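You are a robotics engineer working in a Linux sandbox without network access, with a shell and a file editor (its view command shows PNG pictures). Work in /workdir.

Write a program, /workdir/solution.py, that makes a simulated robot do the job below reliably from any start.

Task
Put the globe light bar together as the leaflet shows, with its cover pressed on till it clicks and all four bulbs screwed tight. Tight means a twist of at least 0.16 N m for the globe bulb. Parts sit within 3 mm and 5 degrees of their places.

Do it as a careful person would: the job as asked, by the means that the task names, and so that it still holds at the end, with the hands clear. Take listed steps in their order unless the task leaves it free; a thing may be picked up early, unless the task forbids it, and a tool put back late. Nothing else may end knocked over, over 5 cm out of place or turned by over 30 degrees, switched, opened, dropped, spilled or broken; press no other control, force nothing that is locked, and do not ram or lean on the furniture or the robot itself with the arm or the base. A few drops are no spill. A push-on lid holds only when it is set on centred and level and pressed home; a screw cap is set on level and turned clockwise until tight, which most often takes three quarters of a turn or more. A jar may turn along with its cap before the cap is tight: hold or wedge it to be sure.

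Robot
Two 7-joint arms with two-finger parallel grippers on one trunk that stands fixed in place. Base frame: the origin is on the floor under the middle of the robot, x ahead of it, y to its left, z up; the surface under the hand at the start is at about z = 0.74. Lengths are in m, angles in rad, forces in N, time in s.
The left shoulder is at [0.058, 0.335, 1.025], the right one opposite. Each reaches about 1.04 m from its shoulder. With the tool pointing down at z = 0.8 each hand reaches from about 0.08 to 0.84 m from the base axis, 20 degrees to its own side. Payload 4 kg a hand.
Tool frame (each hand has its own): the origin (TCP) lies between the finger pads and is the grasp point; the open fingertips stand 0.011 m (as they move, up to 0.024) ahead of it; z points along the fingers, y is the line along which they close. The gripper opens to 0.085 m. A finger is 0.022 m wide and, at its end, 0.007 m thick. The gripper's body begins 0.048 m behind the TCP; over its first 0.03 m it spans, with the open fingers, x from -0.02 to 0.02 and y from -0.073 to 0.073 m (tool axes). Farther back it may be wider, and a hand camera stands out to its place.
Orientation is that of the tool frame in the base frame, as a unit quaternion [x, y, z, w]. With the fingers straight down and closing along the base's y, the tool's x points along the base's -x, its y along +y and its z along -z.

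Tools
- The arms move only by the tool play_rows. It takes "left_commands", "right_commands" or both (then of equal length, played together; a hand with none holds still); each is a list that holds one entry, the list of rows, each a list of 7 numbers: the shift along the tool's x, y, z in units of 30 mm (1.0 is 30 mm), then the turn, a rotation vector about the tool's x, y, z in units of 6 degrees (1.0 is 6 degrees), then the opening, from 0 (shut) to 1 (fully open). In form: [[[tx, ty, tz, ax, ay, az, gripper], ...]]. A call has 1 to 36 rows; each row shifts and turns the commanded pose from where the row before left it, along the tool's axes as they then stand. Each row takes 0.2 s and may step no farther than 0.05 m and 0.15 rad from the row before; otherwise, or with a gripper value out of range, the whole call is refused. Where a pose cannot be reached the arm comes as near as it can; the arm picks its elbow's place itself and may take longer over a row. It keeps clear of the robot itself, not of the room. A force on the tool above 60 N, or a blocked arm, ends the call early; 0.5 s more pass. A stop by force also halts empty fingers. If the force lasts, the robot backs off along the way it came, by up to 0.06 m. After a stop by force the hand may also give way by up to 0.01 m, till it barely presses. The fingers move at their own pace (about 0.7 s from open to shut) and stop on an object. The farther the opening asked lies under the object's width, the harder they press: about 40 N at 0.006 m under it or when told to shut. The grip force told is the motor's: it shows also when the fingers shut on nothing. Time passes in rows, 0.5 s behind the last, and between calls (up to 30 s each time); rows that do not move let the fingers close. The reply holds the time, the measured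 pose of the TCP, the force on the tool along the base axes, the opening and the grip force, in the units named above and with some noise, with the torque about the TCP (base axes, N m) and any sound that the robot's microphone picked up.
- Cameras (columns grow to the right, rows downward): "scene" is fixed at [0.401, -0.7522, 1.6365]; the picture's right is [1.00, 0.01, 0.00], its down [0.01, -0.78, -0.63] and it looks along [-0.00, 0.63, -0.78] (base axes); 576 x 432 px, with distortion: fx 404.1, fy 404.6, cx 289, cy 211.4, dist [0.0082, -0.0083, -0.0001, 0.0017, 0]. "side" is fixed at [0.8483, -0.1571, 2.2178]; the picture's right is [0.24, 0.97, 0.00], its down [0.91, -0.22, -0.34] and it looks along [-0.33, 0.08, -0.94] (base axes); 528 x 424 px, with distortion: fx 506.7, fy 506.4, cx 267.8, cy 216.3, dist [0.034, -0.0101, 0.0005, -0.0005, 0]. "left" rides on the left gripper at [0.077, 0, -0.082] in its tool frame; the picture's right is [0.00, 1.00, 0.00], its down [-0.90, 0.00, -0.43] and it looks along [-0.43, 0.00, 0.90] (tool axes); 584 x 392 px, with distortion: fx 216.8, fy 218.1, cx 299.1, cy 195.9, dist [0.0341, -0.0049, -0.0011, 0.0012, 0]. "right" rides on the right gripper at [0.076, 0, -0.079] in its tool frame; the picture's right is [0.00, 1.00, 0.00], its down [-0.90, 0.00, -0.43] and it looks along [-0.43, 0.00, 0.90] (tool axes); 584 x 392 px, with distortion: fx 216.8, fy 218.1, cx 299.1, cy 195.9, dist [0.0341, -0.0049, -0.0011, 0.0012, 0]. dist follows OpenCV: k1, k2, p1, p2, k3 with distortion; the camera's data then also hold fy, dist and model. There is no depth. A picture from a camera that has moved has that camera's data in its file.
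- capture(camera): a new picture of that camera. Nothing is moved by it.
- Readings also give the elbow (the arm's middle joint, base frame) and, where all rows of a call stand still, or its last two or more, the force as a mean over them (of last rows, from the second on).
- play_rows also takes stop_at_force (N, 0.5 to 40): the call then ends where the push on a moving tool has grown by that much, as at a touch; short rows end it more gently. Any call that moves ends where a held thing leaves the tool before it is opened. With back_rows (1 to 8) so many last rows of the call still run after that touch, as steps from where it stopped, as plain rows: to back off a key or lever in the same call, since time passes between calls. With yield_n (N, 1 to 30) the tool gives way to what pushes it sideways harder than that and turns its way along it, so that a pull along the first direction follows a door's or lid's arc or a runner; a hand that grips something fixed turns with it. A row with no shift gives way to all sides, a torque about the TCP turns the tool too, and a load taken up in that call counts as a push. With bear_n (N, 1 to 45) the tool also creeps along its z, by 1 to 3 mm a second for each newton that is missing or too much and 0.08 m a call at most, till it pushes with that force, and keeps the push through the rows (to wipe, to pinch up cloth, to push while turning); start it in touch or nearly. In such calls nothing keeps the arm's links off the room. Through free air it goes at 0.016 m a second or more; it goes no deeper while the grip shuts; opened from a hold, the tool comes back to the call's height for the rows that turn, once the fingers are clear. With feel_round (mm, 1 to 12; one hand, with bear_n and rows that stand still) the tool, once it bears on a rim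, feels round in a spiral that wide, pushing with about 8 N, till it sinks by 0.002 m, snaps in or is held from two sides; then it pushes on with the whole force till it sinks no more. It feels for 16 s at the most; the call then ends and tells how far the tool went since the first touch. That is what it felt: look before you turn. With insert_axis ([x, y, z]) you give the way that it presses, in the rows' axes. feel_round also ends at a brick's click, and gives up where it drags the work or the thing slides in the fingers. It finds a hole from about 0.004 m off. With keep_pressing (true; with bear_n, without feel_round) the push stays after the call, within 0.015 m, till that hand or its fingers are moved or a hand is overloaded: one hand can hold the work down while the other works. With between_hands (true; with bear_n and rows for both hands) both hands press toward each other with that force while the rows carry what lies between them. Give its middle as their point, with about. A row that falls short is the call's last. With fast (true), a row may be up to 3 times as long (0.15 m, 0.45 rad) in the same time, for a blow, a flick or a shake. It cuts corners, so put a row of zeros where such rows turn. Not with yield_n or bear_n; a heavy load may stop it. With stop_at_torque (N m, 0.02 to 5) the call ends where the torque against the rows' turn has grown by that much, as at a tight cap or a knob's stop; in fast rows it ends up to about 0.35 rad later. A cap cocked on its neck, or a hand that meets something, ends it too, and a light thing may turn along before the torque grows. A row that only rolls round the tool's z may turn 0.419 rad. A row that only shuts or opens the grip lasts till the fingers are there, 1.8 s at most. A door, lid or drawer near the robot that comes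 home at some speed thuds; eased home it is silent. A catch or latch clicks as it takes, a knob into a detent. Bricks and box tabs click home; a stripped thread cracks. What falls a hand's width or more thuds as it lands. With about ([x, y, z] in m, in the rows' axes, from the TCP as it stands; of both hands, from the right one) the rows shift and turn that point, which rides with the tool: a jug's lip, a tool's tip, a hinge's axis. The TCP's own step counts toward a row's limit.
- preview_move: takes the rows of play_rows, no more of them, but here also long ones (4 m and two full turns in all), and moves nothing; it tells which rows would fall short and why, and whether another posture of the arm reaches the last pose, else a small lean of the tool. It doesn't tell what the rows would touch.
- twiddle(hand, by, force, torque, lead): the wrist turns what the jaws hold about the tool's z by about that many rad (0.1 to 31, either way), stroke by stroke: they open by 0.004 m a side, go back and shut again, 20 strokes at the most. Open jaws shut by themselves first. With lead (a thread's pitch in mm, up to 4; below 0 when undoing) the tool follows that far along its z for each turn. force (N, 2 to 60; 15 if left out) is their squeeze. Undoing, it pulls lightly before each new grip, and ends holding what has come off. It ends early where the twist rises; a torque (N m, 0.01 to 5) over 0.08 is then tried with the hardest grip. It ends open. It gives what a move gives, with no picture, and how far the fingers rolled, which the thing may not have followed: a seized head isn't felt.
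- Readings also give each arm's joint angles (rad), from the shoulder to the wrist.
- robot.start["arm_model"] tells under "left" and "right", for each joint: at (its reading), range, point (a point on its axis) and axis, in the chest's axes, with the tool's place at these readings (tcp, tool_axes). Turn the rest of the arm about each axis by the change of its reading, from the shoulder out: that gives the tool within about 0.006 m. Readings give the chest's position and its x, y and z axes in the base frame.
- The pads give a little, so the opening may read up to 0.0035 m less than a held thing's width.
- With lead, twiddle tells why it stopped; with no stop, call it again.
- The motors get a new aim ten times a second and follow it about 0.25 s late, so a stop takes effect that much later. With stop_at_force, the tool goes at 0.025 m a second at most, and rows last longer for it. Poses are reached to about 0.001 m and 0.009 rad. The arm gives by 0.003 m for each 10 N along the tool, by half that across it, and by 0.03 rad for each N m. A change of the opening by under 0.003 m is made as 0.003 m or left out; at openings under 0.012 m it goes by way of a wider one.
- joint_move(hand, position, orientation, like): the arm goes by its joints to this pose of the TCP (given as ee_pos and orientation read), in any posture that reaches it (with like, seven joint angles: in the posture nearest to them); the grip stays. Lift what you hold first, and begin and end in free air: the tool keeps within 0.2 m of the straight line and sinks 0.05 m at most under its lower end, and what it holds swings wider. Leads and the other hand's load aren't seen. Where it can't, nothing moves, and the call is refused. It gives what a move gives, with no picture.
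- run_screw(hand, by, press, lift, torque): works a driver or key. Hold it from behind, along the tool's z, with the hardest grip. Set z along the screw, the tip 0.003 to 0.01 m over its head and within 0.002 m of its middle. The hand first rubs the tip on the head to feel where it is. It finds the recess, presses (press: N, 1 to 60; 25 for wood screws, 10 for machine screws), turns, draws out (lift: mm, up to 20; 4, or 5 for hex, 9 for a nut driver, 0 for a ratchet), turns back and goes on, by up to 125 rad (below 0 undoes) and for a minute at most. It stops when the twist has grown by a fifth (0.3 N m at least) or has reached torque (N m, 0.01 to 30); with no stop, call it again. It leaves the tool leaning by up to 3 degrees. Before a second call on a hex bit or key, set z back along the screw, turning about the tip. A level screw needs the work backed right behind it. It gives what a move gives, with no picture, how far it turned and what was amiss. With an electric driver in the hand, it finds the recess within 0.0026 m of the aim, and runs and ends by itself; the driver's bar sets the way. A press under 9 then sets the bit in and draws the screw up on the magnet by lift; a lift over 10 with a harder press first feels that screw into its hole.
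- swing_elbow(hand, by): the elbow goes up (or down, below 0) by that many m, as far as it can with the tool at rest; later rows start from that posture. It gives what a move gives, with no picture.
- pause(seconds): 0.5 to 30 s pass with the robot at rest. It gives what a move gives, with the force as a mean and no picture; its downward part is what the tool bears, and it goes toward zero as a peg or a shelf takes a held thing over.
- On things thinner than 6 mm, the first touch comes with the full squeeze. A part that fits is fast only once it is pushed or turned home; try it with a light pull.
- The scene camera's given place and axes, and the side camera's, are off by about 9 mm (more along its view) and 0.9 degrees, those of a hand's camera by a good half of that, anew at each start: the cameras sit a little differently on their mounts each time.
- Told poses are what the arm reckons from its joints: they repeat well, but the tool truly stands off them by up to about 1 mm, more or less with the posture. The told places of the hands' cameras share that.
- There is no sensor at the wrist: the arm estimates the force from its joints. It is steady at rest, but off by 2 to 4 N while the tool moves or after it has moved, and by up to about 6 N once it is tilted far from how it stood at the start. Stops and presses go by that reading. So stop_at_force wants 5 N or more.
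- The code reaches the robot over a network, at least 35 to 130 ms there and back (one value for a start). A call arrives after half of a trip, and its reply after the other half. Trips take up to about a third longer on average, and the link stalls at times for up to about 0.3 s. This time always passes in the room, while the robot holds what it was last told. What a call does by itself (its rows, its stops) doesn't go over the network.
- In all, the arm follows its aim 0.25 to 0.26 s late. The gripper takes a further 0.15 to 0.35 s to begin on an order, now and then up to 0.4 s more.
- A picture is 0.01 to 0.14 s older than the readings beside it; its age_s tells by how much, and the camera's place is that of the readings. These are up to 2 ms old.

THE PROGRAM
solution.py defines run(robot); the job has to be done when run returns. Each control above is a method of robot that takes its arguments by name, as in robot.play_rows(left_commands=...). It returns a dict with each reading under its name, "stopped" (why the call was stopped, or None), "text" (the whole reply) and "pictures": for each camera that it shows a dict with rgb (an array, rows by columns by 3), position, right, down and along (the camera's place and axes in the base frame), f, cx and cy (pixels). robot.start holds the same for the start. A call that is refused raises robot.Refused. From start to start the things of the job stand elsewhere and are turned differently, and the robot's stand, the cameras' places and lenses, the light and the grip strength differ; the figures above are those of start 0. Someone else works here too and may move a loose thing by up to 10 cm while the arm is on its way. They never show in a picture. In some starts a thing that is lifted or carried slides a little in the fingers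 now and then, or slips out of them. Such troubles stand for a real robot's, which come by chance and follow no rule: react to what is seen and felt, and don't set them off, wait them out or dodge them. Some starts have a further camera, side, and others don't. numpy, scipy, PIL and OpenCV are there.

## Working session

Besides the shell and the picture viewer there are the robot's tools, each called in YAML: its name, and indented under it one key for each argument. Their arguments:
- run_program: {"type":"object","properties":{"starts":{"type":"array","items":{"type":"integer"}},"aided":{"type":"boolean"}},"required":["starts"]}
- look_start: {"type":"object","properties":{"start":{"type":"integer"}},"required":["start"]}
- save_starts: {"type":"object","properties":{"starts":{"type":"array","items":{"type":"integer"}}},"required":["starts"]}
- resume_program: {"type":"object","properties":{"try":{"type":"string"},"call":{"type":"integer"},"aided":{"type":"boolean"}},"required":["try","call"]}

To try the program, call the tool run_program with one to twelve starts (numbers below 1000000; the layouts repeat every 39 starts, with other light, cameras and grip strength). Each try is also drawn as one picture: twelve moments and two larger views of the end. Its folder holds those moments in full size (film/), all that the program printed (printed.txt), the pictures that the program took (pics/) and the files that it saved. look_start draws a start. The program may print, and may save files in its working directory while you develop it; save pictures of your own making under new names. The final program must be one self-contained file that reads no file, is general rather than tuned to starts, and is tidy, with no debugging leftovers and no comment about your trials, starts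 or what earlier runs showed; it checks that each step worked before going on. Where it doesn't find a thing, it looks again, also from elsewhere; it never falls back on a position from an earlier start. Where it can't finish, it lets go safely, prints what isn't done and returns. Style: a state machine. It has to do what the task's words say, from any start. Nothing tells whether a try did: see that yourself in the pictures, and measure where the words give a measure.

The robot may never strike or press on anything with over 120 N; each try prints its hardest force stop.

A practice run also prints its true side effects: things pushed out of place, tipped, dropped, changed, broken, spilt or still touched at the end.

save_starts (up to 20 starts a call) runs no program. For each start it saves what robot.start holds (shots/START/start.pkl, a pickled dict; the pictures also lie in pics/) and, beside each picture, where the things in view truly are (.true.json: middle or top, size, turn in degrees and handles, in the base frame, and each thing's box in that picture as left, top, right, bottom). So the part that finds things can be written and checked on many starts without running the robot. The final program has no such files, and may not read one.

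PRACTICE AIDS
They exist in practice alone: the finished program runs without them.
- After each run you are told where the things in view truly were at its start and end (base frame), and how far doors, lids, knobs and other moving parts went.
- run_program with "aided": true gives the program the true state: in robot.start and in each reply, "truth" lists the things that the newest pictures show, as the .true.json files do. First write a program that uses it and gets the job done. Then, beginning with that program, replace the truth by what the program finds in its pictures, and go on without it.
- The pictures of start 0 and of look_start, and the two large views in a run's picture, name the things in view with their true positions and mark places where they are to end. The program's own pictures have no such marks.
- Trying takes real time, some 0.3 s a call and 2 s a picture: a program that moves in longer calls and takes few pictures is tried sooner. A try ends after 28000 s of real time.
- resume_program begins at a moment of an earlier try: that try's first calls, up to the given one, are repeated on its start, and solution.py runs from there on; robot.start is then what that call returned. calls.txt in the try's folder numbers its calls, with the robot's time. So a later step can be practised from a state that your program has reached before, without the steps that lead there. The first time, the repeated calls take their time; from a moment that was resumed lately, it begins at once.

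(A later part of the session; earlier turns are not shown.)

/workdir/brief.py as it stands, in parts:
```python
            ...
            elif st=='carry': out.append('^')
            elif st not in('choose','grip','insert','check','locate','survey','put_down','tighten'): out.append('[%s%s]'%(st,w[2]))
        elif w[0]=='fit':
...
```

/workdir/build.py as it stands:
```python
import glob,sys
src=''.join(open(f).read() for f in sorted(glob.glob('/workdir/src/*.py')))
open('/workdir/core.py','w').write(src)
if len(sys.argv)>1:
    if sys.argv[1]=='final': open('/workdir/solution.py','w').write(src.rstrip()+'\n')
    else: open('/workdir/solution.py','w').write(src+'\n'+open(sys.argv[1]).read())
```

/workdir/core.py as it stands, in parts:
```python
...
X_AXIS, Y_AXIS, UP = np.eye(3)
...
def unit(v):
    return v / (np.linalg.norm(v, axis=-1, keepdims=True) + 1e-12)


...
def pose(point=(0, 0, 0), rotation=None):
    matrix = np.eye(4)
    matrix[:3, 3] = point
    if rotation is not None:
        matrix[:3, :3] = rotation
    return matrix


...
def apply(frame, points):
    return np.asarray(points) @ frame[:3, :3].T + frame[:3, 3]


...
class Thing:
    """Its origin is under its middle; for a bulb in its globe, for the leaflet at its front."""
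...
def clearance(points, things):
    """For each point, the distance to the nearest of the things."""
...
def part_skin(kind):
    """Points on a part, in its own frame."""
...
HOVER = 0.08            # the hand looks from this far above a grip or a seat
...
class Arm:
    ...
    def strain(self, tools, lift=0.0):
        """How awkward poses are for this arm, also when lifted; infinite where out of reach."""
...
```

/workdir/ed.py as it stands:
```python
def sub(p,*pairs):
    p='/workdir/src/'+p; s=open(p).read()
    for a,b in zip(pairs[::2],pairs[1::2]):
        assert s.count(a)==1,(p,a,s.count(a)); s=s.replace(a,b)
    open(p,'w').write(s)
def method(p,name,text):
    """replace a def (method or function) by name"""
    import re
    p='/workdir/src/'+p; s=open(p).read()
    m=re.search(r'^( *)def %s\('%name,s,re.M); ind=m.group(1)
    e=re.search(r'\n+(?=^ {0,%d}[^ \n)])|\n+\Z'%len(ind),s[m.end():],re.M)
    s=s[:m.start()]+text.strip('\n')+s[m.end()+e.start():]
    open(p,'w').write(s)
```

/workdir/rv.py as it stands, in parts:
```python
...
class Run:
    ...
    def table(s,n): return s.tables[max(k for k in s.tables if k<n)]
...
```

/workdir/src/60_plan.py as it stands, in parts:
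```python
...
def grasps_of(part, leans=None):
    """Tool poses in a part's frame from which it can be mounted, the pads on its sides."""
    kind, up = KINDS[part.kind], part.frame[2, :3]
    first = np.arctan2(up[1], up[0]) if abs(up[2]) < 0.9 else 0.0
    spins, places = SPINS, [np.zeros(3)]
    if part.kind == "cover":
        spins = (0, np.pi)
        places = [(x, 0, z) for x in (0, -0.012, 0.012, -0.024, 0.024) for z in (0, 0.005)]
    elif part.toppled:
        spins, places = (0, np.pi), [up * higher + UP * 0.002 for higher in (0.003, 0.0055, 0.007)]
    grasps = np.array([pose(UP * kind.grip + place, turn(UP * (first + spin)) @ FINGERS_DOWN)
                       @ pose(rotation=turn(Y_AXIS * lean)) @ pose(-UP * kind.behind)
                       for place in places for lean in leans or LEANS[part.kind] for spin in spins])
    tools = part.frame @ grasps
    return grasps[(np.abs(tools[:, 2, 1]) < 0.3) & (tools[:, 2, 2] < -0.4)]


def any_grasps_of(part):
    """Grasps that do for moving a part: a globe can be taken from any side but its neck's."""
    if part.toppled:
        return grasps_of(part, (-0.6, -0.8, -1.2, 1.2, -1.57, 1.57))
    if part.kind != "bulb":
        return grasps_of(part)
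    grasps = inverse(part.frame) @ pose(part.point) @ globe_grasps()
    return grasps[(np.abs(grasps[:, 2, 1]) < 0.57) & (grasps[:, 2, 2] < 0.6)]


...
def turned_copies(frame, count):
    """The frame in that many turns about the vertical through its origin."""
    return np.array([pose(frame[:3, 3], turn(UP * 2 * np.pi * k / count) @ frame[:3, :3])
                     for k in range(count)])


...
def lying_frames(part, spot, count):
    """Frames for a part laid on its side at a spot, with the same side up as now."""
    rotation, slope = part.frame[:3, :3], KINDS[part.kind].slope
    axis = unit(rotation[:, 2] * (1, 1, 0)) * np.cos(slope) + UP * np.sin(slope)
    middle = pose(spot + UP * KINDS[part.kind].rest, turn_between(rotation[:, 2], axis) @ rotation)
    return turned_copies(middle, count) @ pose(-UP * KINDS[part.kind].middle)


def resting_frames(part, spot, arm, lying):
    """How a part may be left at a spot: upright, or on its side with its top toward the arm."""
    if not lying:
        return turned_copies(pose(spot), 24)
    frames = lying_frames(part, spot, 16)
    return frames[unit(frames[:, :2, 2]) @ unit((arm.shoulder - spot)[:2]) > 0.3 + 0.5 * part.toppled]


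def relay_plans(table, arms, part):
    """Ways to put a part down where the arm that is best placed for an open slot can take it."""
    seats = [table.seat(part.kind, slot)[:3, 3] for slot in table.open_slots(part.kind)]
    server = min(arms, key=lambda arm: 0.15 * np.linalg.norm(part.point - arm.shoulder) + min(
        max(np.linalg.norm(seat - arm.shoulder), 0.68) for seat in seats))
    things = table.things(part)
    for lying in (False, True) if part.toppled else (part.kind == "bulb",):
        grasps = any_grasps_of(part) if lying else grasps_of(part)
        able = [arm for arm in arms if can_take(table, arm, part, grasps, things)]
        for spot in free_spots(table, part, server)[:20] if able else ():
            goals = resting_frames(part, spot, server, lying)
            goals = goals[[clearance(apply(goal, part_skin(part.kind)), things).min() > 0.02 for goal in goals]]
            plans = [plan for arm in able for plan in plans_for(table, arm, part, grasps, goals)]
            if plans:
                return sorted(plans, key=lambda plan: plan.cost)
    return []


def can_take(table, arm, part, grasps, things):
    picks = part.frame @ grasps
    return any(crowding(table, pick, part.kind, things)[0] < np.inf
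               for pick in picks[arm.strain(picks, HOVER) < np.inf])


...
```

```bash
cd /workdir && python3 - <<'E'
from ed import *
P='60_plan.py'
method(P,'resting_frames','''
def resting_frames(table, part, spot, arm, lying):
    """How a part may be left at a spot: upright, or on its side as is handy for the arm."""
    things = table.things(part)
    frames = lying_frames(part, spot, 16) if lying else turned_copies(pose(spot), 24)
    frames = frames[[clearance(apply(frame, part_skin(part.kind)), things).min() > 0.02 for frame in frames]]
    if part.kind == "bulb":
        return frames[unit(frames[:, :2, 2]) @ unit((arm.shoulder - spot)[:2]) > 0.3]
    laid = [Thing(part.kind, frame) for frame in frames]
    return frames[[not lying or can_take(table, arm, thing, grasps_of(thing), things, 2.3) for thing in laid]]
''')
sub(P,'''            goals = resting_frames(part, spot, server, lying)
            goals = goals[[clearance(apply(goal, part_skin(part.kind)), things).min() > 0.02 for goal in goals]]
''','''            goals = resting_frames(table, part, spot, server, lying)
''',
'def can_take(table, arm, part, grasps, things):','def can_take(table, arm, part, grasps, things, strain=np.inf):',
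'for pick in picks[arm.strain(picks, HOVER) < np.inf])','for pick in picks[arm.strain(picks, HOVER) < strain])',
'''        spins, places = (0, np.pi), [up * higher + UP * 0.002 for higher in (0.003, 0.0055, 0.007)]
''','''        places = [up * higher + UP * 0.002 for higher in (0.003, 0.0055, 0.007)]
        spins = [side + aslant for side in (0, np.pi) for aslant in ((0, -0.25, 0.25) if leans else (0,))]
''',
'(-0.6, -0.8, -1.2, 1.2, -1.57, 1.57)','(-0.6, -0.8, 0.8, -1.2, 1.2, -1.57, 1.57, -1.9, 1.9)')
E
python3 build.py; time python3 t_plan2.py 2>&1 | cut -c1-170
```

```text
0 13 2s rB*2 rH2 rH2 lH~*2 lH~*2 lH~*7 lH0 lH~*6 lH0 lC1 lS1 rS1 lS~9 lS~*1 lS~7 lB10 rB3 rB4 lB*1 lB4
1 13 2s rH1 rH2 lH~*2 lH~*2 lH~*7 lH0 lH~*7 lH0 lC1 lS~5 rS1 rS3 lS~*1 lS~6 lB4 rB4 rB8 rB9
2 13 2s rB*2 rH2 rH2 lH~*2 lH~*7 lH1 lH~*7 lH0 rC1 rS1 rS2 lS~*1 lS~6 lS~*1 lS~6 rB4 rB4 lB4 lB4
3 13 5s rH1 rH3 rH~*7 rH1 rH~*2 rH~*7 rH0 rC1 rS1 rS1 rS~*5 rS~5 STUCK sleeve[[-0.37, 0.12]]
4 13 2s rS*2 rH1 rH2 lH~*10 lH1 lH~*7 lH1 lC2 rS1 rS1 rS~5 rS~*1 lS~5 rB3 rB10 rB*1 rB4 lB*2 lB4
5 13 3s lB*2 lB*2 lH1 lH8 lH~*7 lH3 STUCK holder[[-0.41, -0.19]]
6 13 2s rH1 rH1 lH~*2 lH~*2 lH~*7 lH0 lH~*7 lH0 lC1 lS1 rS1 lS~6 lS~*2 lS~6 lB8 lB5 lB4 rB9
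7 13 4s rS*2 lB*3 lH5 rH4 lH~*6 lH1 lH~*3 lH~*6 lH1 lC1 lS~5 rS1 rS3 lS~*2 lS~5 lB4 rB4 lB4 rB*3 rB4
8 13 2s rB*2 rH2 rH3 lH~*3 lH~*3 lH~*6 lH0 lH~*6 lH0 lC2 lS2 rS1 lS~*4 lS~5 lS~*1 lS~6 lB4 lB4 rB3 rB*4 rB4
9 13 2s rH1 rH2 lH~*2 lH~*2 lH~*10 lH0 lH~*6 lH0 lC1 lS2 rS1 lS~6 lS~5 rB5 rB3 rB3 lB4
10 13 1s rS~*3 rH2 rH2 lH~*2 lH~*7 lH0 STUCK holder[[-0.22, 0.25]]
11 13 1s lS~*4 rB*2 rH1 rH2 lH~*2 lH~*10 lH0 STUCK holder[[-0.1, 0.07]]
12 13 1s rH2 rH2 lH~*2 lH~*7 lH0 STUCK holder[[-0.26, -0.08]]
13 13 3s rH2 rH2 lH~*2 lH~*3 lH~*7 lH0 lH~*6 lH3 lC1 rS1 rS1 lS~5 lS~*1 lS~5 lB5 rB4 rB*2 rB4 lB*4 lB4
14 13 2s rH2 rH2 lH~*8 lH1 rH~*4 rH~*6 rH0 rC1 rS1 rS3 lS~*1 lS~6 lS~*1 lS~6 lB4 lB5 lB4 rB9
15 13 1s rH2 rH2 lH~*3 lH~*2 lH~*7 lH0 H H H H H STUCK holder[[-0.49, 0.04]]
16 13 3s rH2 rH3 lH~*2 lH~*8 lH1 lH~*6 lH0 lC1 rS1 rS1 lS~5 lS~10 lB4 lB8 rB*2 rB4 rB*2 rB4
17 13 3s lB*2 rH2 rH2 lH~*2 lH~*2 lH~*7 lH1 lH~*6 lH1 lC3 lS2 lS~6 rS1 lS~*2 lS~7 lB4 rB4 lB4 rB*2 rB4
18 13 2s rH2 rH2 lH~*2 lH~*8 lH0 lH~*6 lH1 lC2 rS1 rS1 lS~6 lS~*4 lS~6 lB4 lB*2 lB4 rB*2 rB4 rB*2 rB4
19 13 2s rH2 rH2 lH~*8 lH1 lH~*2 lH~*10 lH0 lC2 lS1 lS1 lS~*2 lS~6 lS~*1 lS~6 lB5 lB4 rB5 rB4
20 13 2s lS~*7 lB*2 lB*4 lH1 rH2 lH~*2 lH~*7 lH1 STUCK holder[[-0.29, 0.19]]
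21 13 2s rH1 rH2 lH~*6 lH1 lH~*7 lH1 lC1 rS1 rS1 lS~*2 lS~6 lS~*2 lS~6 lB3 lB3 rB3 rB3
22 13 2s rH1 rH4 lH~*3 lH~*11 lH0 lH~*3 lH~*7 lH0 lC1 rS1 rS1 lS~*1 lS~7 lS~*1 lS~7 lB3 lB3 rB9 rB*1 rB4
23 13 2s lB*1 rH2 rH2 lH~*6 lH1 lH~*4 lH~*7 lH1 lC1 rS1 rS1 lS~6 lS~*2 lS~5 lB5 lB5 rB4 lB4
24 13 1s rB*3 rH1 rH2 lH~*6 lH1 STUCK holder[[0.06, 0.12]]
25 13 1s rH1 rH2 lH~*4 lH~*7 lH0 lH~*8 lH1 lC2 rS1 rS3 lS~*2 lS~6 lS~*2 lS~6 lB4 lB3 lB9 rB3
26 13 1s lB*3 rB*4 rH2 rH2 lH~*3 lH~*6 lH0 STUCK holder[[-0.19, 0.08]]
27 13 2s lB*3 rH2 rH2 lH~*2 lH~*2 lH~*6 lH0 lH~*6 lH0 rC2 rS2 rS3 lS~*1 lS~5 lS~*1 lS~5 lB4 rB3 lB10 lB*4 lB4
28 13 2s rH2 rH2 lH~*2 lH~*7 lH0 lH~*2 lH~*6 lH0 lC1 lS~6 rS1 rS2 lS~6 lB5 lB3 rB3 rB5
29 13 1s rH2 rH2 lH~*7 lH1 STUCK holder[[-0.21, 0.08]]
30 13 2s rH2 rH4 lH~*2 lH~*7 lH0 lH~*4 lH~*7 lH0 lC1 rS1 rS1 lS~10 lS~*1 lS~6 lB3 rB4 rB9 rB*1 rB4
31 13 5s rH2 rH1 lH~*2 lH~*2 lH~*6 lH0 lH~*7 lH0 lC2 rS2 rS1 lS~*1 lS~6 lS~*1 lS~6 rB4 rB4 rB*5 rB10 lB*1 lB3
32 13 2s lB*3 rH1 rH1 lH~*7 lH1 lH~*12 lH~*7 lH1 lC2 lS3 rS4 rS~5 lS~*2 lS~5 lB4 rB4 rB*3 rB4 lB*4 lB4
33 13 2s lB*3 rH1 rH2 lH~*2 lH~*2 lH~*7 lH0 lH~*7 lH0 lC2 rS1 rS~6 rS3 rS~7 rB8 lB4 lB4 rB*2 rB4
34 13 2s rH2 rH2 lH~*2 lH~*2 lH~*2 lH~*7 lH0 lH~*8 lH-0 lC1 rS1 rS2 lS~7 lS~*2 lS~6 lB4 rB4 rB3 lB*2 lB4
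35 13 1s rH1 rH2 lH~*2 lH~*2 lH~*6 lH0 H H H H H STUCK holder[[-0.38, -0.05]]
36 13 2s lB*2 rH2 rH2 lH~*2 lH~*2 lH~*7 lH0 lH~*6 lH0 lC1 lS1 rS1 lS~7 lS~*1 lS~6 lB3 lB4 rB4 rB4
37 13 1s rH2 rH2 lH~*11 lH1 lH~*2 lH~*8 lH0 lC1 rS1 rS1 lS~*2 lS~6 lS~*2 lS~5 lB3 lB4 rB6 rB5
38 13 2s rH2 rH2 lH~*2 lH~*8 lH0 lH~*8 lH1 lC1 lS2 rS1 rS~10 lS~6 lB8 lB4 rB9 rB9
real	1m22.692s
user	1m22.756s
sys	0m0.116s
```

```bash
cd /workdir && python3 build.py logi.py && python3 -c "import solution"
```

```text
(no output)
```

run_program:
  starts: [3,4,11,12,13,15,16,17,18,19,20,21]
  aided: true

```text
start 3: the program ran to its end; ended at 969 s after 398 calls; force stops 0; side effects: none; picture: runs/019_start3/film.png
truly, at the start (base frame, m): porcelain lampholder middle [0.479, -0.243, 0.762], turned 82.0 degrees; brass sleeve middle [0.921, -0.359, 0.753], turned 123.0 degrees; porcelain lampholder middle [0.52, -0.202, 0.762], turned -131.0 degrees; brass sleeve middle [0.878, -0.311, 0.753], turned 165.0 degrees; porcelain lampholder middle [0.497, -0.759, 0.762], turned -47.0 degrees; brass sleeve middle [0.245, -0.592, 0.753], turned 115.0 degrees; porcelain lampholder middle [0.317, -0.511, 0.762], turned 123.0 degrees; brass sleeve middle [0.219, -0.784, 0.753], turned -160.0 degrees; chrome cover middle [0.507, -0.339, 0.75], turned 45.0 degrees; globe bulb middle [0.648, -0.509, 0.76], turned -160.0 degrees; globe bulb middle [0.702, -0.113, 0.76], turned -175.0 degrees; globe bulb middle [0.219, -0.501, 0.76], turned -117.0 degrees; globe bulb middle [0.416, -0.634, 0.76], turned 108.0 degrees; light bar leaflet middle [0.734, -0.626, 0.873], turned -141.0 degrees
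truly, at the end (base frame, m): porcelain lampholder middle [0.488, -0.485, 0.766], turned 46.0 degrees; brass sleeve middle [0.623, -0.35, 0.776], turned 93.0 degrees; porcelain lampholder middle [0.555, -0.417, 0.766], turned -135.0 degrees; brass sleeve middle [0.556, -0.417, 0.776], turned 136.0 degrees; porcelain lampholder middle [0.623, -0.35, 0.766], turned -45.0 degrees; brass sleeve middle [0.421, -0.552, 0.776], turned 145.0 degrees; porcelain lampholder middle [0.421, -0.552, 0.766], turned 134.0 degrees; brass sleeve middle [0.488, -0.485, 0.776], turned -113.0 degrees; chrome cover middle [0.522, -0.451, 0.753], turned 45.0 degrees; globe bulb middle [0.488, -0.485, 0.807], turned -101.0 degrees; globe bulb middle [0.623, -0.35, 0.807], turned 87.0 degrees; globe bulb middle [0.421, -0.552, 0.807], turned -161.0 degrees; globe bulb middle [0.555, -0.417, 0.807], turned 170.0 degrees
Done.
calls 398 real 892

start 4: the program ran to its end; ended at 896 s after 352 calls; force stops 0; side effects: none; picture: runs/019_start4/film.png
truly, at the start (base frame, m): porcelain lampholder middle [0.651, 0.119, 0.762], turned 79.0 degrees; brass sleeve middle [0.443, 0.139, 0.753], turned -55.0 degrees; porcelain lampholder middle [0.678, 0.386, 0.762], turned 161.0 degrees; brass sleeve middle [0.394, -0.036, 0.753], turned 23.0 degrees; porcelain lampholder middle [0.516, -0.418, 0.762], turned -95.0 degrees; brass sleeve middle [0.538, -0.171, 0.753], turned 4.0 degrees; porcelain lampholder middle [0.765, -0.39, 0.762], turned 35.0 degrees; brass sleeve middle [0.672, -0.16, 0.753], turned 152.0 degrees; chrome cover middle [0.468, -0.1, 0.75], turned -90.0 degrees; globe bulb middle [0.686, 0.072, 0.76], turned 4.0 degrees; globe bulb middle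 [0.868, 0.158, 0.76], turned 5.0 degrees; globe bulb middle [0.673, -0.281, 0.76], turned 30.0 degrees; globe bulb middle [0.533, -0.515, 0.76], turned 49.0 degrees; light bar leaflet middle [0.857, -0.132, 0.873], turned -83.0 degrees
truly, at the end (base frame, m): porcelain lampholder middle [0.588, 0.042, 0.766], turned 90.0 degrees; brass sleeve middle [0.588, 0.042, 0.776], turned -52.0 degrees; porcelain lampholder middle [0.588, -0.053, 0.766], turned 91.0 degrees; brass sleeve middle [0.588, -0.147, 0.776], turned 9.0 degrees; porcelain lampholder middle [0.588, -0.243, 0.766], turned -90.0 degrees; brass sleeve middle [0.588, -0.243, 0.776], turned -16.0 degrees; porcelain lampholder middle [0.588, -0.148, 0.766], turned 90.0 degrees; brass sleeve middle [0.588, -0.053, 0.776], turned 167.0 degrees; chrome cover middle [0.588, -0.1, 0.753], turned -90.0 degrees; globe bulb middle [0.588, -0.053, 0.807], turned -96.0 degrees; globe bulb middle [0.588, 0.042, 0.807], turned 65.0 degrees; globe bulb middle [0.588, -0.243, 0.807], turned 120.0 degrees; globe bulb middle [0.588, -0.148, 0.807], turned 123.0 degrees
Done.
calls 352 real 808

start 11: the program ran to its end; ended at 994 s after 399 calls; force stops 0; side effects: none; picture: runs/019_start11/film.png
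truly, at the start (base frame, m): porcelain lampholder middle [0.541, 0.382, 0.762], turned -75.0 degrees; brass sleeve middle [0.539, 0.2, 0.753], turned -17.0 degrees; porcelain lampholder middle [0.708, 0.068, 0.762], turned 81.0 degrees; brass sleeve middle [0.587, 0.044, 0.753], turned -105.0 degrees; porcelain lampholder middle [0.448, -0.114, 0.762], turned 168.0 degrees; brass sleeve middle [0.526, -0.3, 0.753], turned -114.0 degrees; porcelain lampholder middle [0.589, -0.237, 0.762], turned -10.0 degrees; brass sleeve middle [0.73, -0.167, 0.753], turned -66.0 degrees; chrome cover middle [0.521, -0.026, 0.75], turned -90.0 degrees; globe bulb middle [0.76, 0.191, 0.76], turned 107.0 degrees; globe bulb middle [0.857, 0.426, 0.76], turned 56.0 degrees; globe bulb middle [0.787, -0.374, 0.76], turned -57.0 degrees; globe bulb middle [0.699, -0.028, 0.76], turned -179.0 degrees
truly, at the end (base frame, m): porcelain lampholder middle [0.638, 0.142, 0.766], turned -91.0 degrees; brass sleeve middle [0.638, 0.143, 0.776], turned -13.0 degrees; porcelain lampholder middle [0.638, 0.048, 0.766], turned 91.0 degrees; brass sleeve middle [0.638, -0.048, 0.776], turned -120.0 degrees; porcelain lampholder middle [0.638, -0.048, 0.766], turned -179.0 degrees; brass sleeve middle [0.638, -0.142, 0.776], turned -92.0 degrees; porcelain lampholder middle [0.638, -0.142, 0.766], turned 0.0 degrees; brass sleeve middle [0.638, 0.047, 0.776], turned -79.0 degrees; chrome cover middle [0.638, 0.0, 0.753], turned -90.0 degrees; globe bulb middle [0.638, 0.048, 0.807], turned 77.0 degrees; globe bulb middle [0.638, 0.142, 0.807], turned 70.0 degrees; globe bulb middle [0.638, -0.048, 0.807], turned 44.0 degrees; globe bulb middle [0.638, -0.142, 0.807], turned 112.0 degrees
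Done.
calls 399 real 915

start 12: the program ran to its end; ended at 993 s after 380 calls; force stops 0; side effects: none; picture: runs/019_start12/film.png
truly, at the start (base frame, m): porcelain lampholder middle [0.456, 0.118, 0.762], turned -64.0 degrees; brass sleeve middle [0.591, 0.175, 0.753], turned 28.0 degrees; porcelain lampholder middle [0.552, 0.378, 0.762], turned -17.0 degrees; brass sleeve middle [0.723, 0.114, 0.753], turned -28.0 degrees; porcelain lampholder middle [0.622, -0.18, 0.762], turned 92.0 degrees; brass sleeve middle [0.814, -0.102, 0.753], turned -27.0 degrees; porcelain lampholder middle [0.565, -0.203, 0.762], turned -68.0 degrees; brass sleeve middle [0.468, -0.127, 0.753], turned -107.0 degrees; chrome cover middle [0.518, 0.1, 0.75], turned -90.0 degrees; globe bulb middle [0.55, 0.509, 0.76], turned 106.0 degrees; globe bulb middle [0.618, 0.365, 0.76], turned 5.0 degrees; globe bulb middle [0.595, -0.35, 0.76], turned -35.0 degrees; globe bulb middle [0.704, -0.136, 0.767], turned 75.0 degrees
truly, at the end (base frame, m): porcelain lampholder middle [0.638, 0.242, 0.766], turned 0.0 degrees; brass sleeve middle [0.638, 0.242, 0.776], turned 44.0 degrees; porcelain lampholder middle [0.638, 0.147, 0.766], turned 0.0 degrees; brass sleeve middle [0.638, 0.053, 0.776], turned -43.0 degrees; porcelain lampholder middle [0.638, 0.052, 0.766], turned 90.0 degrees; brass sleeve middle [0.638, -0.043, 0.776], turned -12.0 degrees; porcelain lampholder middle [0.638, -0.042, 0.766], turned -89.0 degrees; brass sleeve middle [0.638, 0.147, 0.776], turned -76.0 degrees; chrome cover middle [0.638, 0.1, 0.753], turned -90.0 degrees; globe bulb middle [0.638, 0.147, 0.807], turned 105.0 degrees; globe bulb middle [0.638, 0.242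, 0.807], turned -13.0 degrees; globe bulb middle [0.638, -0.042, 0.807], turned -65.0 degrees; globe bulb middle [0.638, 0.052, 0.807], turned -176.0 degrees
Done.
calls 380 real 891

start 13: the program ran to its end; ended at 920 s after 368 calls; force stops 0; side effects: none; picture: runs/019_start13/film.png
truly, at the start (base frame, m): porcelain lampholder middle [0.462, 0.293, 0.762], turned 103.0 degrees; brass sleeve middle [0.336, 0.38, 0.753], turned 102.0 degrees; porcelain lampholder middle [0.549, 0.072, 0.762], turned 22.0 degrees; brass sleeve middle [0.718, 0.418, 0.753], turned -148.0 degrees; porcelain lampholder middle [0.339, -0.228, 0.762], turned 72.0 degrees; brass sleeve middle [0.363, -0.163, 0.753], turned 50.0 degrees; porcelain lampholder middle [0.561, -0.153, 0.762], turned 92.0 degrees; brass sleeve middle [0.471, -0.45, 0.753], turned -166.0 degrees; chrome cover middle [0.371, 0.102, 0.75], turned -89.0 degrees; globe bulb middle [0.389, 0.495, 0.76], turned 64.0 degrees; globe bulb middle [0.583, 0.205, 0.76], turned 9.0 degrees; globe bulb middle [0.623, -0.304, 0.76], turned 77.0 degrees; globe bulb middle [0.708, -0.363, 0.76], turned 33.0 degrees; light bar leaflet middle [0.706, 0.034, 0.873], turned -90.0 degrees; wire nut pot cap middle [0.877, 0.476, 0.792], turned -92.0 degrees; wire nut pot middle [0.877, 0.476, 0.768], turned -92.0 degrees
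truly, at the end (base frame, m): porcelain lampholder middle [0.488, 0.142, 0.766], turned 90.0 degrees; brass sleeve middle [0.487, 0.143, 0.776], turned 87.0 degrees; porcelain lampholder middle [0.488, 0.047, 0.766], turned 0.0 degrees; brass sleeve middle [0.488, 0.047, 0.776], turned 167.0 degrees; porcelain lampholder middle [0.488, -0.143, 0.766], turned 89.0 degrees; brass sleeve middle [0.488, -0.143, 0.776], turned 51.0 degrees; porcelain lampholder middle [0.488, -0.047, 0.766], turned 89.0 degrees; brass sleeve middle [0.488, -0.048, 0.776], turned -120.0 degrees; chrome cover middle [0.488, 0.0, 0.753], turned -90.0 degrees; globe bulb middle [0.488, 0.142, 0.807], turned 64.0 degrees; globe bulb middle [0.488, 0.047, 0.807], turned -88.0 degrees; globe bulb middle [0.488, -0.047, 0.807], turned 131.0 degrees; globe bulb middle [0.488, -0.143, 0.807], turned 91.0 degrees
Done.
calls 368 real 852

start 15: the program ran to its end; ended at 961 s after 371 calls; force stops 0; side effects: none; picture: runs/019_start15/film.png
truly, at the start (base frame, m): porcelain lampholder middle [0.525, 0.351, 0.762], turned -22.0 degrees; brass sleeve middle [0.702, 0.012, 0.753], turned -97.0 degrees; porcelain lampholder middle [0.465, 0.045, 0.762], turned 162.0 degrees; brass sleeve middle [0.69, 0.169, 0.753], turned 34.0 degrees; porcelain lampholder middle [0.355, -0.309, 0.762], turned -168.0 degrees; brass sleeve middle [0.568, -0.261, 0.753], turned 5.0 degrees; porcelain lampholder middle [0.53, -0.378, 0.762], turned -158.0 degrees; brass sleeve middle [0.46, -0.478, 0.753], turned -70.0 degrees; chrome cover middle [0.389, -0.004, 0.75], turned 87.0 degrees; globe bulb middle [0.63, 0.363, 0.768], turned 97.0 degrees; globe bulb middle [0.506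, 0.25, 0.76], turned -16.0 degrees; globe bulb middle [0.462, -0.278, 0.76], turned 133.0 degrees; globe bulb middle [0.389, -0.479, 0.76], turned -97.0 degrees; light bar leaflet middle [0.853, -0.063, 0.873], turned -91.0 degrees
truly, at the end (base frame, m): porcelain lampholder middle [0.538, -0.003, 0.766], turned -90.0 degrees; brass sleeve middle [0.538, -0.002, 0.776], turned -97.0 degrees; porcelain lampholder middle [0.538, 0.093, 0.766], turned -180.0 degrees; brass sleeve middle [0.538, 0.093, 0.776], turned 32.0 degrees; porcelain lampholder middle [0.538, -0.192, 0.766], turned 179.0 degrees; brass sleeve middle [0.538, -0.192, 0.776], turned 19.0 degrees; porcelain lampholder middle [0.538, -0.098, 0.766], turned 180.0 degrees; brass sleeve middle [0.539, -0.097, 0.776], turned -27.0 degrees; chrome cover middle [0.538, -0.05, 0.753], turned 90.0 degrees; globe bulb middle [0.538, -0.003, 0.807], turned 179.0 degrees; globe bulb middle [0.538, 0.093, 0.807], turned -119.0 degrees; globe bulb middle [0.538, -0.192, 0.807], turned 162.0 degrees; globe bulb middle [0.538, -0.098, 0.807], turned -51.0 degrees
Done.
calls 371 real 884

start 16: the program ran to its end; ended at 753 s after 349 calls; force stops 0; side effects: none; picture: runs/019_start16/film.png
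truly, at the start (base frame, m): porcelain lampholder middle [0.555, 0.413, 0.762], turned 99.0 degrees; brass sleeve middle [0.713, 0.144, 0.753], turned 8.0 degrees; porcelain lampholder middle [0.362, 0.051, 0.762], turned 129.0 degrees; brass sleeve middle [0.353, 0.223, 0.753], turned 63.0 degrees; porcelain lampholder middle [0.789, -0.461, 0.762], turned -116.0 degrees; brass sleeve middle [0.38, -0.463, 0.753], turned 12.0 degrees; porcelain lampholder middle [0.47, -0.415, 0.762], turned -170.0 degrees; brass sleeve middle [0.508, -0.508, 0.753], turned 61.0 degrees; chrome cover middle [0.436, -0.023, 0.75], turned -90.0 degrees; globe bulb middle [0.618, 0.095, 0.76], turned -87.0 degrees; globe bulb middle [0.478, 0.211, 0.76], turned -152.0 degrees; globe bulb middle [0.602, -0.199, 0.76], turned -66.0 degrees; globe bulb middle [0.689, -0.391, 0.76], turned 166.0 degrees; light bar leaflet middle [0.805, -0.134, 0.873], turned -89.0 degrees
truly, at the end (base frame, m): porcelain lampholder middle [0.538, -0.003, 0.766], turned 89.0 degrees; brass sleeve middle [0.713, 0.144, 0.753], turned 8.0 degrees; porcelain lampholder middle [0.538, 0.092, 0.766], turned -180.0 degrees; brass sleeve middle [0.353, 0.223, 0.753], turned 63.0 degrees; porcelain lampholder middle [0.806, -0.408, 0.755], turned 58.0 degrees; brass sleeve middle [0.38, -0.463, 0.753], turned 12.0 degrees; porcelain lampholder middle [0.538, -0.193, 0.766], turned -179.0 degrees; brass sleeve middle [0.508, -0.508, 0.753], turned 61.0 degrees; chrome cover middle [0.436, -0.023, 0.75], turned -90.0 degrees; globe bulb middle [0.618, 0.095, 0.76], turned -87.0 degrees; globe bulb middle [0.478, 0.211, 0.76], turned -152.0 degrees; globe bulb middle [0.602, -0.199, 0.76], turned -66.0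 degrees; globe bulb middle [0.689, -0.391, 0.76], turned 166.0 degrees
carry: injected drop
Not done: 1 holder(s) not mounted; 1 cover(s) not mounted; 4 sleeve(s) not mounted; 4 bulb(s) not mounted
calls 349 real 789

start 17: the program ran to its end; ended at 1029 s after 416 calls; force stops 0; side effects: none; picture: runs/019_start17/film.png
truly, at the start (base frame, m): porcelain lampholder middle [0.581, 0.023, 0.762], turned -123.0 degrees; brass sleeve middle [0.468, 0.268, 0.753], turned 162.0 degrees; porcelain lampholder middle [0.697, 0.451, 0.762], turned 15.0 degrees; brass sleeve middle [0.733, 0.072, 0.753], turned -98.0 degrees; porcelain lampholder middle [0.622, -0.261, 0.762], turned -171.0 degrees; brass sleeve middle [0.697, -0.003, 0.753], turned 58.0 degrees; porcelain lampholder middle [0.572, -0.383, 0.762], turned -55.0 degrees; brass sleeve middle [0.601, -0.488, 0.753], turned -24.0 degrees; chrome cover middle [0.486, 0.003, 0.75], turned -89.0 degrees; globe bulb middle [0.594, 0.185, 0.766], turned 136.0 degrees; globe bulb middle [0.563, 0.388, 0.76], turned -5.0 degrees; globe bulb middle [0.702, -0.202, 0.76], turned -154.0 degrees; globe bulb middle [0.494, -0.299, 0.76], turned 157.0 degrees
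truly, at the end (base frame, m): porcelain lampholder middle [0.638, 0.143, 0.766], turned -91.0 degrees; brass sleeve middle [0.638, 0.142, 0.776], turned 147.0 degrees; porcelain lampholder middle [0.638, 0.048, 0.766], turned 1.0 degrees; brass sleeve middle [0.638, -0.047, 0.776], turned -114.0 degrees; porcelain lampholder middle [0.638, -0.142, 0.766], turned 179.0 degrees; brass sleeve middle [0.638, 0.047, 0.776], turned 57.0 degrees; porcelain lampholder middle [0.638, -0.047, 0.766], turned 1.0 degrees; brass sleeve middle [0.638, -0.142, 0.776], turned 77.0 degrees; chrome cover middle [0.638, 0.0, 0.753], turned -90.0 degrees; globe bulb middle [0.638, 0.048, 0.807], turned -126.0 degrees; globe bulb middle [0.638, 0.143, 0.807], turned -117.0 degrees; globe bulb middle [0.638, -0.047, 0.807], turned -75.0 degrees; globe bulb middle [0.638, -0.142, 0.807], turned 157.0 degrees
carry: injected drop
carry: injected drop
carry: injected drop
Done.
calls 416 real 941

start 18: the program ran to its end; ended at 572 s after 273 calls; force stops 0; side effects: none; picture: runs/019_start18/film.png
truly, at the start (base frame, m): porcelain lampholder middle [0.675, 0.094, 0.762], turned 82.0 degrees; brass sleeve middle [0.6, 0.275, 0.753], turned 145.0 degrees; porcelain lampholder middle [0.573, 0.17, 0.762], turned -126.0 degrees; brass sleeve middle [0.511, 0.19, 0.753], turned -73.0 degrees; porcelain lampholder middle [0.494, -0.465, 0.762], turned 162.0 degrees; brass sleeve middle [0.719, -0.24, 0.753], turned 62.0 degrees; porcelain lampholder middle [0.535, -0.372, 0.762], turned 93.0 degrees; brass sleeve middle [0.422, -0.416, 0.753], turned 155.0 degrees; chrome cover middle [0.446, -0.134, 0.75], turned -75.0 degrees; globe bulb middle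 [0.762, 0.313, 0.76], turned 128.0 degrees; globe bulb middle [0.49, 0.299, 0.76], turned -44.0 degrees; globe bulb middle [0.69, -0.114, 0.76], turned -131.0 degrees; globe bulb middle [0.681, -0.514, 0.767], turned -82.0 degrees; light bar leaflet middle [0.87, -0.009, 0.873], turned -87.0 degrees
truly, at the end (base frame, m): porcelain lampholder middle [0.63, 0.134, 0.757], turned 53.0 degrees; brass sleeve middle [0.6, 0.275, 0.753], turned 145.0 degrees; porcelain lampholder middle [0.588, 0.042, 0.766], turned -90.0 degrees; brass sleeve middle [0.511, 0.19, 0.753], turned -73.0 degrees; porcelain lampholder middle [0.588, -0.148, 0.766], turned -180.0 degrees; brass sleeve middle [0.719, -0.24, 0.753], turned 62.0 degrees; porcelain lampholder middle [0.588, -0.243, 0.766], turned 89.0 degrees; brass sleeve middle [0.422, -0.416, 0.753], turned 155.0 degrees; chrome cover middle [0.446, -0.134, 0.75], turned -75.0 degrees; globe bulb middle [0.762, 0.313, 0.76], turned 128.0 degrees; globe bulb middle [0.49, 0.299, 0.76], turned -44.0 degrees; globe bulb middle [0.69, -0.114, 0.76], turned -131.0 degrees; globe bulb middle [0.681, -0.514, 0.767], turned -82.0 degrees
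carry: injected drop
Not done: 1 holder(s) not mounted; 1 cover(s) not mounted; 4 sleeve(s) not mounted; 4 bulb(s) not mounted
calls 273 real 583

start 19: the program ran to its end; ended at 1273 s after 570 calls; force stops 0; side effects: lb bulb3 on the floor; picture: runs/019_start19/film.png
truly, at the start (base frame, m): porcelain lampholder middle [0.42, 0.111, 0.762], turned -178.0 degrees; brass sleeve middle [0.668, 0.465, 0.753], turned 29.0 degrees; porcelain lampholder middle [0.457, 0.387, 0.762], turned 39.0 degrees; brass sleeve middle [0.367, 0.434, 0.753], turned 2.0 degrees; porcelain lampholder middle [0.483, -0.292, 0.762], turned -150.0 degrees; brass sleeve middle [0.372, 0.012, 0.753], turned -137.0 degrees; porcelain lampholder middle [0.487, -0.371, 0.762], turned -2.0 degrees; brass sleeve middle [0.449, 0.052, 0.753], turned 39.0 degrees; chrome cover middle [0.647, 0.012, 0.75], turned 88.0 degrees; globe bulb middle [0.42, 0.251, 0.76], turned 101.0 degrees; globe bulb middle [0.375, 0.367, 0.76], turned 64.0 degrees; globe bulb middle [0.453, -0.149, 0.76], turned -2.0 degrees; globe bulb middle [0.372, -0.269, 0.76], turned -120.0 degrees; light bar leaflet middle [0.84, 0.059, 0.873], turned -81.0 degrees
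truly, at the end (base frame, m): porcelain lampholder middle [0.538, 0.097, 0.766], turned -179.0 degrees; brass sleeve middle [0.538, 0.003, 0.773], turned -15.0 degrees; porcelain lampholder middle [0.538, 0.192, 0.766], turned 0.0 degrees; brass sleeve middle [0.538, 0.193, 0.773], turned -27.0 degrees; porcelain lampholder middle [0.538, -0.092, 0.766], turned 91.0 degrees; brass sleeve middle [0.539, -0.092, 0.773], turned -148.0 degrees; porcelain lampholder middle [0.538, 0.003, 0.766], turned -1.0 degrees; brass sleeve middle [0.538, 0.097, 0.773], turned 4.0 degrees; chrome cover middle [0.646, 0.013, 0.75], turned 86.0 degrees; globe bulb middle [0.538, 0.097, 0.807], turned 56.0 degrees; globe bulb middle [0.538, 0.192, 0.807], turned 82.0 degrees; globe bulb middle [0.538, -0.092, 0.807], turned -59.0 degrees; globe bulb middle [-0.162, -0.437, 0.02], turned -50.0 degrees
carry: injected drop
carry: injected drop
carry: injected drop
carry: injected drop
Not done: 1 bulb(s) not mounted; the cover has not clicked
calls 570 real 1105

start 20: the program ran to its end; ended at 1156 s after 505 calls; force stops 0; side effects: none; picture: runs/019_start20/film.png
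truly, at the start (base frame, m): porcelain lampholder middle [0.524, 0.28, 0.762], turned -68.0 degrees; brass sleeve middle [0.592, 0.39, 0.753], turned -100.0 degrees; porcelain lampholder middle [0.903, 0.312, 0.762], turned 138.0 degrees; brass sleeve middle [0.755, 0.214, 0.753], turned 1.0 degrees; porcelain lampholder middle [0.715, -0.408, 0.762], turned 168.0 degrees; brass sleeve middle [0.575, -0.377, 0.753], turned 71.0 degrees; porcelain lampholder middle [0.537, 0.007, 0.762], turned 61.0 degrees; brass sleeve middle [0.644, -0.292, 0.753], turned -10.0 degrees; chrome cover middle [0.613, 0.078, 0.75], turned -88.0 degrees; globe bulb middle [0.746, 0.537, 0.76], turned -30.0 degrees; globe bulb middle [0.764, 0.149, 0.76], turned 60.0 degrees; globe bulb middle [0.561, -0.293, 0.76], turned -38.0 degrees; globe bulb middle [0.73, 0.019, 0.766], turned 25.0 degrees
truly, at the end (base frame, m): porcelain lampholder middle [0.688, 0.192, 0.766], turned -91.0 degrees; brass sleeve middle [0.688, 0.193, 0.776], turned -131.0 degrees; porcelain lampholder middle [0.688, 0.002, 0.766], turned 1.0 degrees; brass sleeve middle [0.688, 0.097, 0.776], turned -20.0 degrees; porcelain lampholder middle [0.688, -0.092, 0.766], turned -180.0 degrees; brass sleeve middle [0.688, 0.002, 0.776], turned 121.0 degrees; porcelain lampholder middle [0.688, 0.097, 0.766], turned 90.0 degrees; brass sleeve middle [0.687, -0.092, 0.776], turned 3.0 degrees; chrome cover middle [0.688, 0.05, 0.753], turned 90.0 degrees; globe bulb middle [0.688, 0.002, 0.807], turned -170.0 degrees; globe bulb middle [0.688, 0.097, 0.807], turned 36.0 degrees; globe bulb middle [0.688, -0.092, 0.807], turned -84.0 degrees; globe bulb middle [0.688, 0.192, 0.807], turned -124.0 degrees
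carry: injected drop
carry: injected drop
carry: injected drop
Done.
calls 505 real 1109

start 21: the program ran to its end; ended at 1013 s after 391 calls; force stops 0; side effects: none; picture: runs/019_start21/film.png
truly, at the start (base frame, m): porcelain lampholder middle [0.493, 0.281, 0.762], turned 49.0 degrees; brass sleeve middle [0.663, 0.067, 0.753], turned 177.0 degrees; porcelain lampholder middle [0.778, 0.267, 0.762], turned -135.0 degrees; brass sleeve middle [0.529, 0.413, 0.753], turned 133.0 degrees; porcelain lampholder middle [0.629, -0.133, 0.762], turned -176.0 degrees; brass sleeve middle [0.513, -0.379, 0.753], turned 58.0 degrees; porcelain lampholder middle [0.575, -0.291, 0.762], turned -96.0 degrees; brass sleeve middle [0.465, -0.497, 0.753], turned 151.0 degrees; chrome cover middle [0.422, -0.016, 0.75], turned -88.0 degrees; globe bulb middle [0.695, -0.043, 0.76], turned -48.0 degrees; globe bulb middle [0.424, 0.264, 0.76], turned -85.0 degrees; globe bulb middle [0.694, -0.106, 0.76], turned 104.0 degrees; globe bulb middle [0.627, -0.51, 0.76], turned -144.0 degrees
truly, at the end (base frame, m): porcelain lampholder middle [0.588, 0.092, 0.766], turned 1.0 degrees; brass sleeve middle [0.588, -0.002, 0.777], turned 180.0 degrees; porcelain lampholder middle [0.588, -0.003, 0.766], turned -180.0 degrees; brass sleeve middle [0.587, 0.093, 0.777], turned 104.0 degrees; porcelain lampholder middle [0.588, -0.098, 0.766], turned 180.0 degrees; brass sleeve middle [0.587, -0.192, 0.777], turned 73.0 degrees; porcelain lampholder middle [0.588, -0.193, 0.766], turned -91.0 degrees; brass sleeve middle [0.587, -0.098, 0.777], turned 149.0 degrees; chrome cover middle [0.588, -0.05, 0.754], turned -90.0 degrees; globe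 bulb middle [0.588, -0.003, 0.807], turned -52.0 degrees; globe bulb middle [0.588, 0.092, 0.807], turned -144.0 degrees; globe bulb middle [0.588, -0.098, 0.807], turned -124.0 degrees; globe bulb middle [0.588, -0.193, 0.807], turned -133.0 degrees
carry: injected drop
carry: injected drop
carry: injected drop
Done.
calls 391 real 931
```

```bash
cd /workdir && sed -i "s/elif st not in('choose'/elif st not in('choose'/" brief.py && python3 brief.py $(ls runs | grep ^019) | cut -c1-900
```

```text
## 019_start11 Done. / calls 399 real 915
y-89.9 y-90.0 |#32 Rb>^ |#49 Rh3^v |#70 Rh2^v |#91 Rh1^v |#113 Lh0^v |#133 Lc0^vvv [press#161] SNAP32 |#169 Rs3^v |#190 Rs2^v |#211 Ls0^v |#230 Ls1^ S0.00 v |#250 Lb0^v t17 t2! |#279 Rb3^v t17 t2! |#309 Rb>^ |#326 Rb2^v t14 t4! |#353 Lb>^ |#370 Lb1^v t17 t2! [finish#398]
## 019_start12 Done. / calls 380 real 891
y-89.8 y-90.0 |#33 Lh0 [look_round#37] |#43 Lh0^v |#62 Lh1^v |#82 Rh3^vv |#105 Ls>^ |#123 Rh2^v |#144 Rc0^v [press#164] SNAP20 |#171 Ls0^v |#191 Ls1^v |#212 Ls2^v |#233 Ls3^ S0.00 v |#252 Lb0^v t14 t5! |#279 Lb1^v t18 t1! |#308 Rb3^v t14 t4! |#335 Rb>^ |#352 Rb2^v t18 t1! [finish#379]
## 019_start13 Done. / calls 368 real 852
y-89.9 y-90.0 |#32 Lh0^v |#51 Lh1^v |#72 Rh3^v |#92 Rh2^v |#111 Rc0^v [press#131] SNAP32 |#138 Rs3^v |#157 Rs2^v |#177 Ls0^v |#197 Ls1^v |#218 Lb0^v t17 t2! |#247 Rb3^v t17 t2! |#275 Rb>^ |#292 Rb2^v t17 t2! |#323 Lb>^ |#340 Lb1^v t17 t1! [finish#367]
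## 019_start15 Done. / calls 371 real 884
y-89.8 y-89.9 |#32 Lh0^v |#51 Lh1^vv |#78 Rh3^v |#99 Rh2^vv |#122 Rc0^v [press#142] SNAP32 |#149 Rs3^v |#169 Rs2^v |#190 Rs1^v |#211 Rs0^ ERR(2.3,-0.6,-0.2) v |#232 Rb3 [look_round#234] |#240 Rb3^v t18 t1! |#269 Rb2^v t15 t4! |#297 Lb0^v t15 t2? t2! |#326 Lb>^ |#343 Lb1^v t14 t5! [finish#370]
## 019_start16 carry: injected drop / Not done: 1 holder(s) not mounted; 1 cover(s) not mounted; 4 sleeve(s) not mounted; 4 bulb(s) not mounted / calls 349 real 789
y-90.1 y-90.1 |#32 Lh0^v |#52 Lh1^vv |#75 Rh3^vvvvvvvvvv |#142 Rh2 [inject#149] [recover#151] [look_round#152] [search#157] [search#180] [search#204] [search#227] [search#250] [search#276] [search#299] [search#322] [search#348] [finish#348]
## 019_start17 carry: injected drop / carry: injected drop / carry: injected drop / Done. / calls 416 real 941
y-90.0 y-90.1 |#31 Lb>^ |#48 Lh0 [inject#55] [recover#57] [look_round#58] |#64 Lh0^v |#84 Rh3^v |#105 Rh2^v |#125 Lh1^v |#146 Lc0^ S0.48 v [press#166] SNAP20 |#172 Ls0^v |#193 Ls1^v |#212 Ls2^v |#232 Rs3 [inject#239] [recover#241] [look_round#242] |#248 Rs3^v |#268 Rb3^v t18 t1! |#298 Lb0 [inject#305] [recover#307] [look_round#308] |#314 Lb0^v t14 t4! |#342 Lb1^v t14 t4! |#371 Rb>^ |#388 Rb2^v t14 t5! [finish#415]
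## 019_start18 carry: injected drop / Not done: 1 holder(s) not mounted; 1 cover(s) not mounted; 4 sleeve(s) not mounted; 4 bulb(s) not mounted / calls 273 real 583
y-89.8 y-89.9 |#33 Lh0^v |#52 Lh1 [inject#59] [recover#61] [look_round#62] |#69 Rh3^ ERR(-2.9,-0.8,-0.4) ERR(-3.2,-1.7,-0.2) v |#89 Rh2^ ERR(-2.8,0.4,-0.5) ERR(-2.8,-1.3,-0.1) vv [search#114] [search#139] [search#163] |#183 Lh> [look_round#185] [search#190] |#193 Lh> [look_round#195] [search#200] |#203 Lh> [look_round#205] [search#210] [search#235] |#255 Lh> [look_round#257] [search#262] |#265 Lh> [look_round#267] [search#272] [finish#272]
## 019_start19 carry: injected drop / carry: injected drop / carry: injected drop / carry: injected drop / Not done: 1 bulb(s) not mounted; the cover has not clicked / calls 570 real 1105
y-90.1 y-90.0 |#31 Lh0^v |#52 Lh1^v |#73 Rh3 [inject#80] [recover#82] THUD#83 [look_round#83] |#89 Rh3^ ERR(-0.9,-2.4,-0.1) v |#110 Rh2^v |#131 Rc0 [inject#138] [recover#140] [look_round#141] [press#146] [press#154] [press#161] |#170 Rs3^v |#191 Rs2 [inject#198] [recover#200] [look_round#201] |#208 Ls0^v |#229 Ls1^v |#250 Ls2^v |#271 Lb0 [inject#278] [recover#280] [look_round#281] |#287 Lb0^v t17 t2! |#316 Lb1^v t17 t2! |#345 Rb3 |#349 Rb3^v t15 t4! [search#374] [search#401] [search#425] [search#448] [search#471] [search#499] [search#522] [search#545] [search#569] [finish#569]
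## 019_start20 carry: injected drop / carry: injected drop / carry: injected drop / Done. / calls 505 real 1109
y-90.0 y-90.0 |#34 Lb>^ |#51 Lb>^ |#68 Lh0^v |#89 Lh1^vv |#115 Rh3^v |#136 Lh2 [inject#143] [recover#145] [look_round#146] |#152 Lh2^vvvvvvvvvvvv [take_back#218] |#227 Lh2^v |#248 Lc0^v [press#268] SNAP32 |#275 Ls0^v |#296 Ls1^v |#317 Rs3 [inject#324] [recover#326] [look_round#327] |#333 Rs3^v |#354 Rs2^v |#373 Rb3^v t14 t5! |#401 Lb0 [inject#408] [recover#410] [look_round#411] |#417 Lb0^v t14 t4! |#443 Lb1 |#447 Lb1^v t17 t1! |#474 Lb2 |#478 Lb2^v t13 t6! [finish#504]
## 019_start21 carry: injected drop / carry: injected drop / carry: injected drop / Done. / calls 391 real 931
y-89.9 y-90.0 |#31 Lh0^v |#53 Rh3^v |#74 Rh2 [inject#81] [recover#83] [look_round#84] |#90 Rh2^v |#112 Lh1^v |#133 Lc0^v [press#153] SNAP20 |#161 Rs3 [inject#168] [recover#170] [look_round#171] |#177 Rs3^v |#197 Rs2^v |#216 Rs1^v |#236 Ls0^v |#256 Lb0^v t14 t5! |#286 Lb1 [inject#293] [recover#295] [look_round#296] |#303 Rb3^v t15 t4! |#333 Rb2^v t18 t1! |#363 Rb1^v POP#378 t14 t4! [finish#390]
## 019_start3 Done. / calls 398 real 892
y-135.0 |#17 Rh3^v |#38 Rh2^v |#59 Rh1^v |#80 Rh0^v |#99 Rc0^vvvvvvvv [press#157] SNAP32 |#164 Rs3^v |#183 Rs2^v |#204 Rs1^ S0.00 v |#224 Rs0^ S0.00 v |#243 Rb3^v t14 t4! |#271 Rb2^v t18 t1! |#299 Rb>^ |#316 Rb1^v t15 t4! [search#344] |#353 Rb>^ |#370 Rb0^v t17 t2! [finish#397]
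## 019_start4 Done. / calls 352 real 808
y-89.9 y-89.8 |#33 Lh0^vv |#59 Lh1^v |#81 Rh3^v |#100 Rh2^v |#120 Rc0^v [press#140] SNAP20 |#146 Rs3^v |#165 Rs2^v |#184 Rs1^v |#204 Ls0^v |#226 Rb3^v t17 t1! |#253 Rb2^v t17 t1! |#281 Lb0^v t17 t2! |#309 Lb>^ |#326 Lb1^v t17 t2! [finish#351]
```

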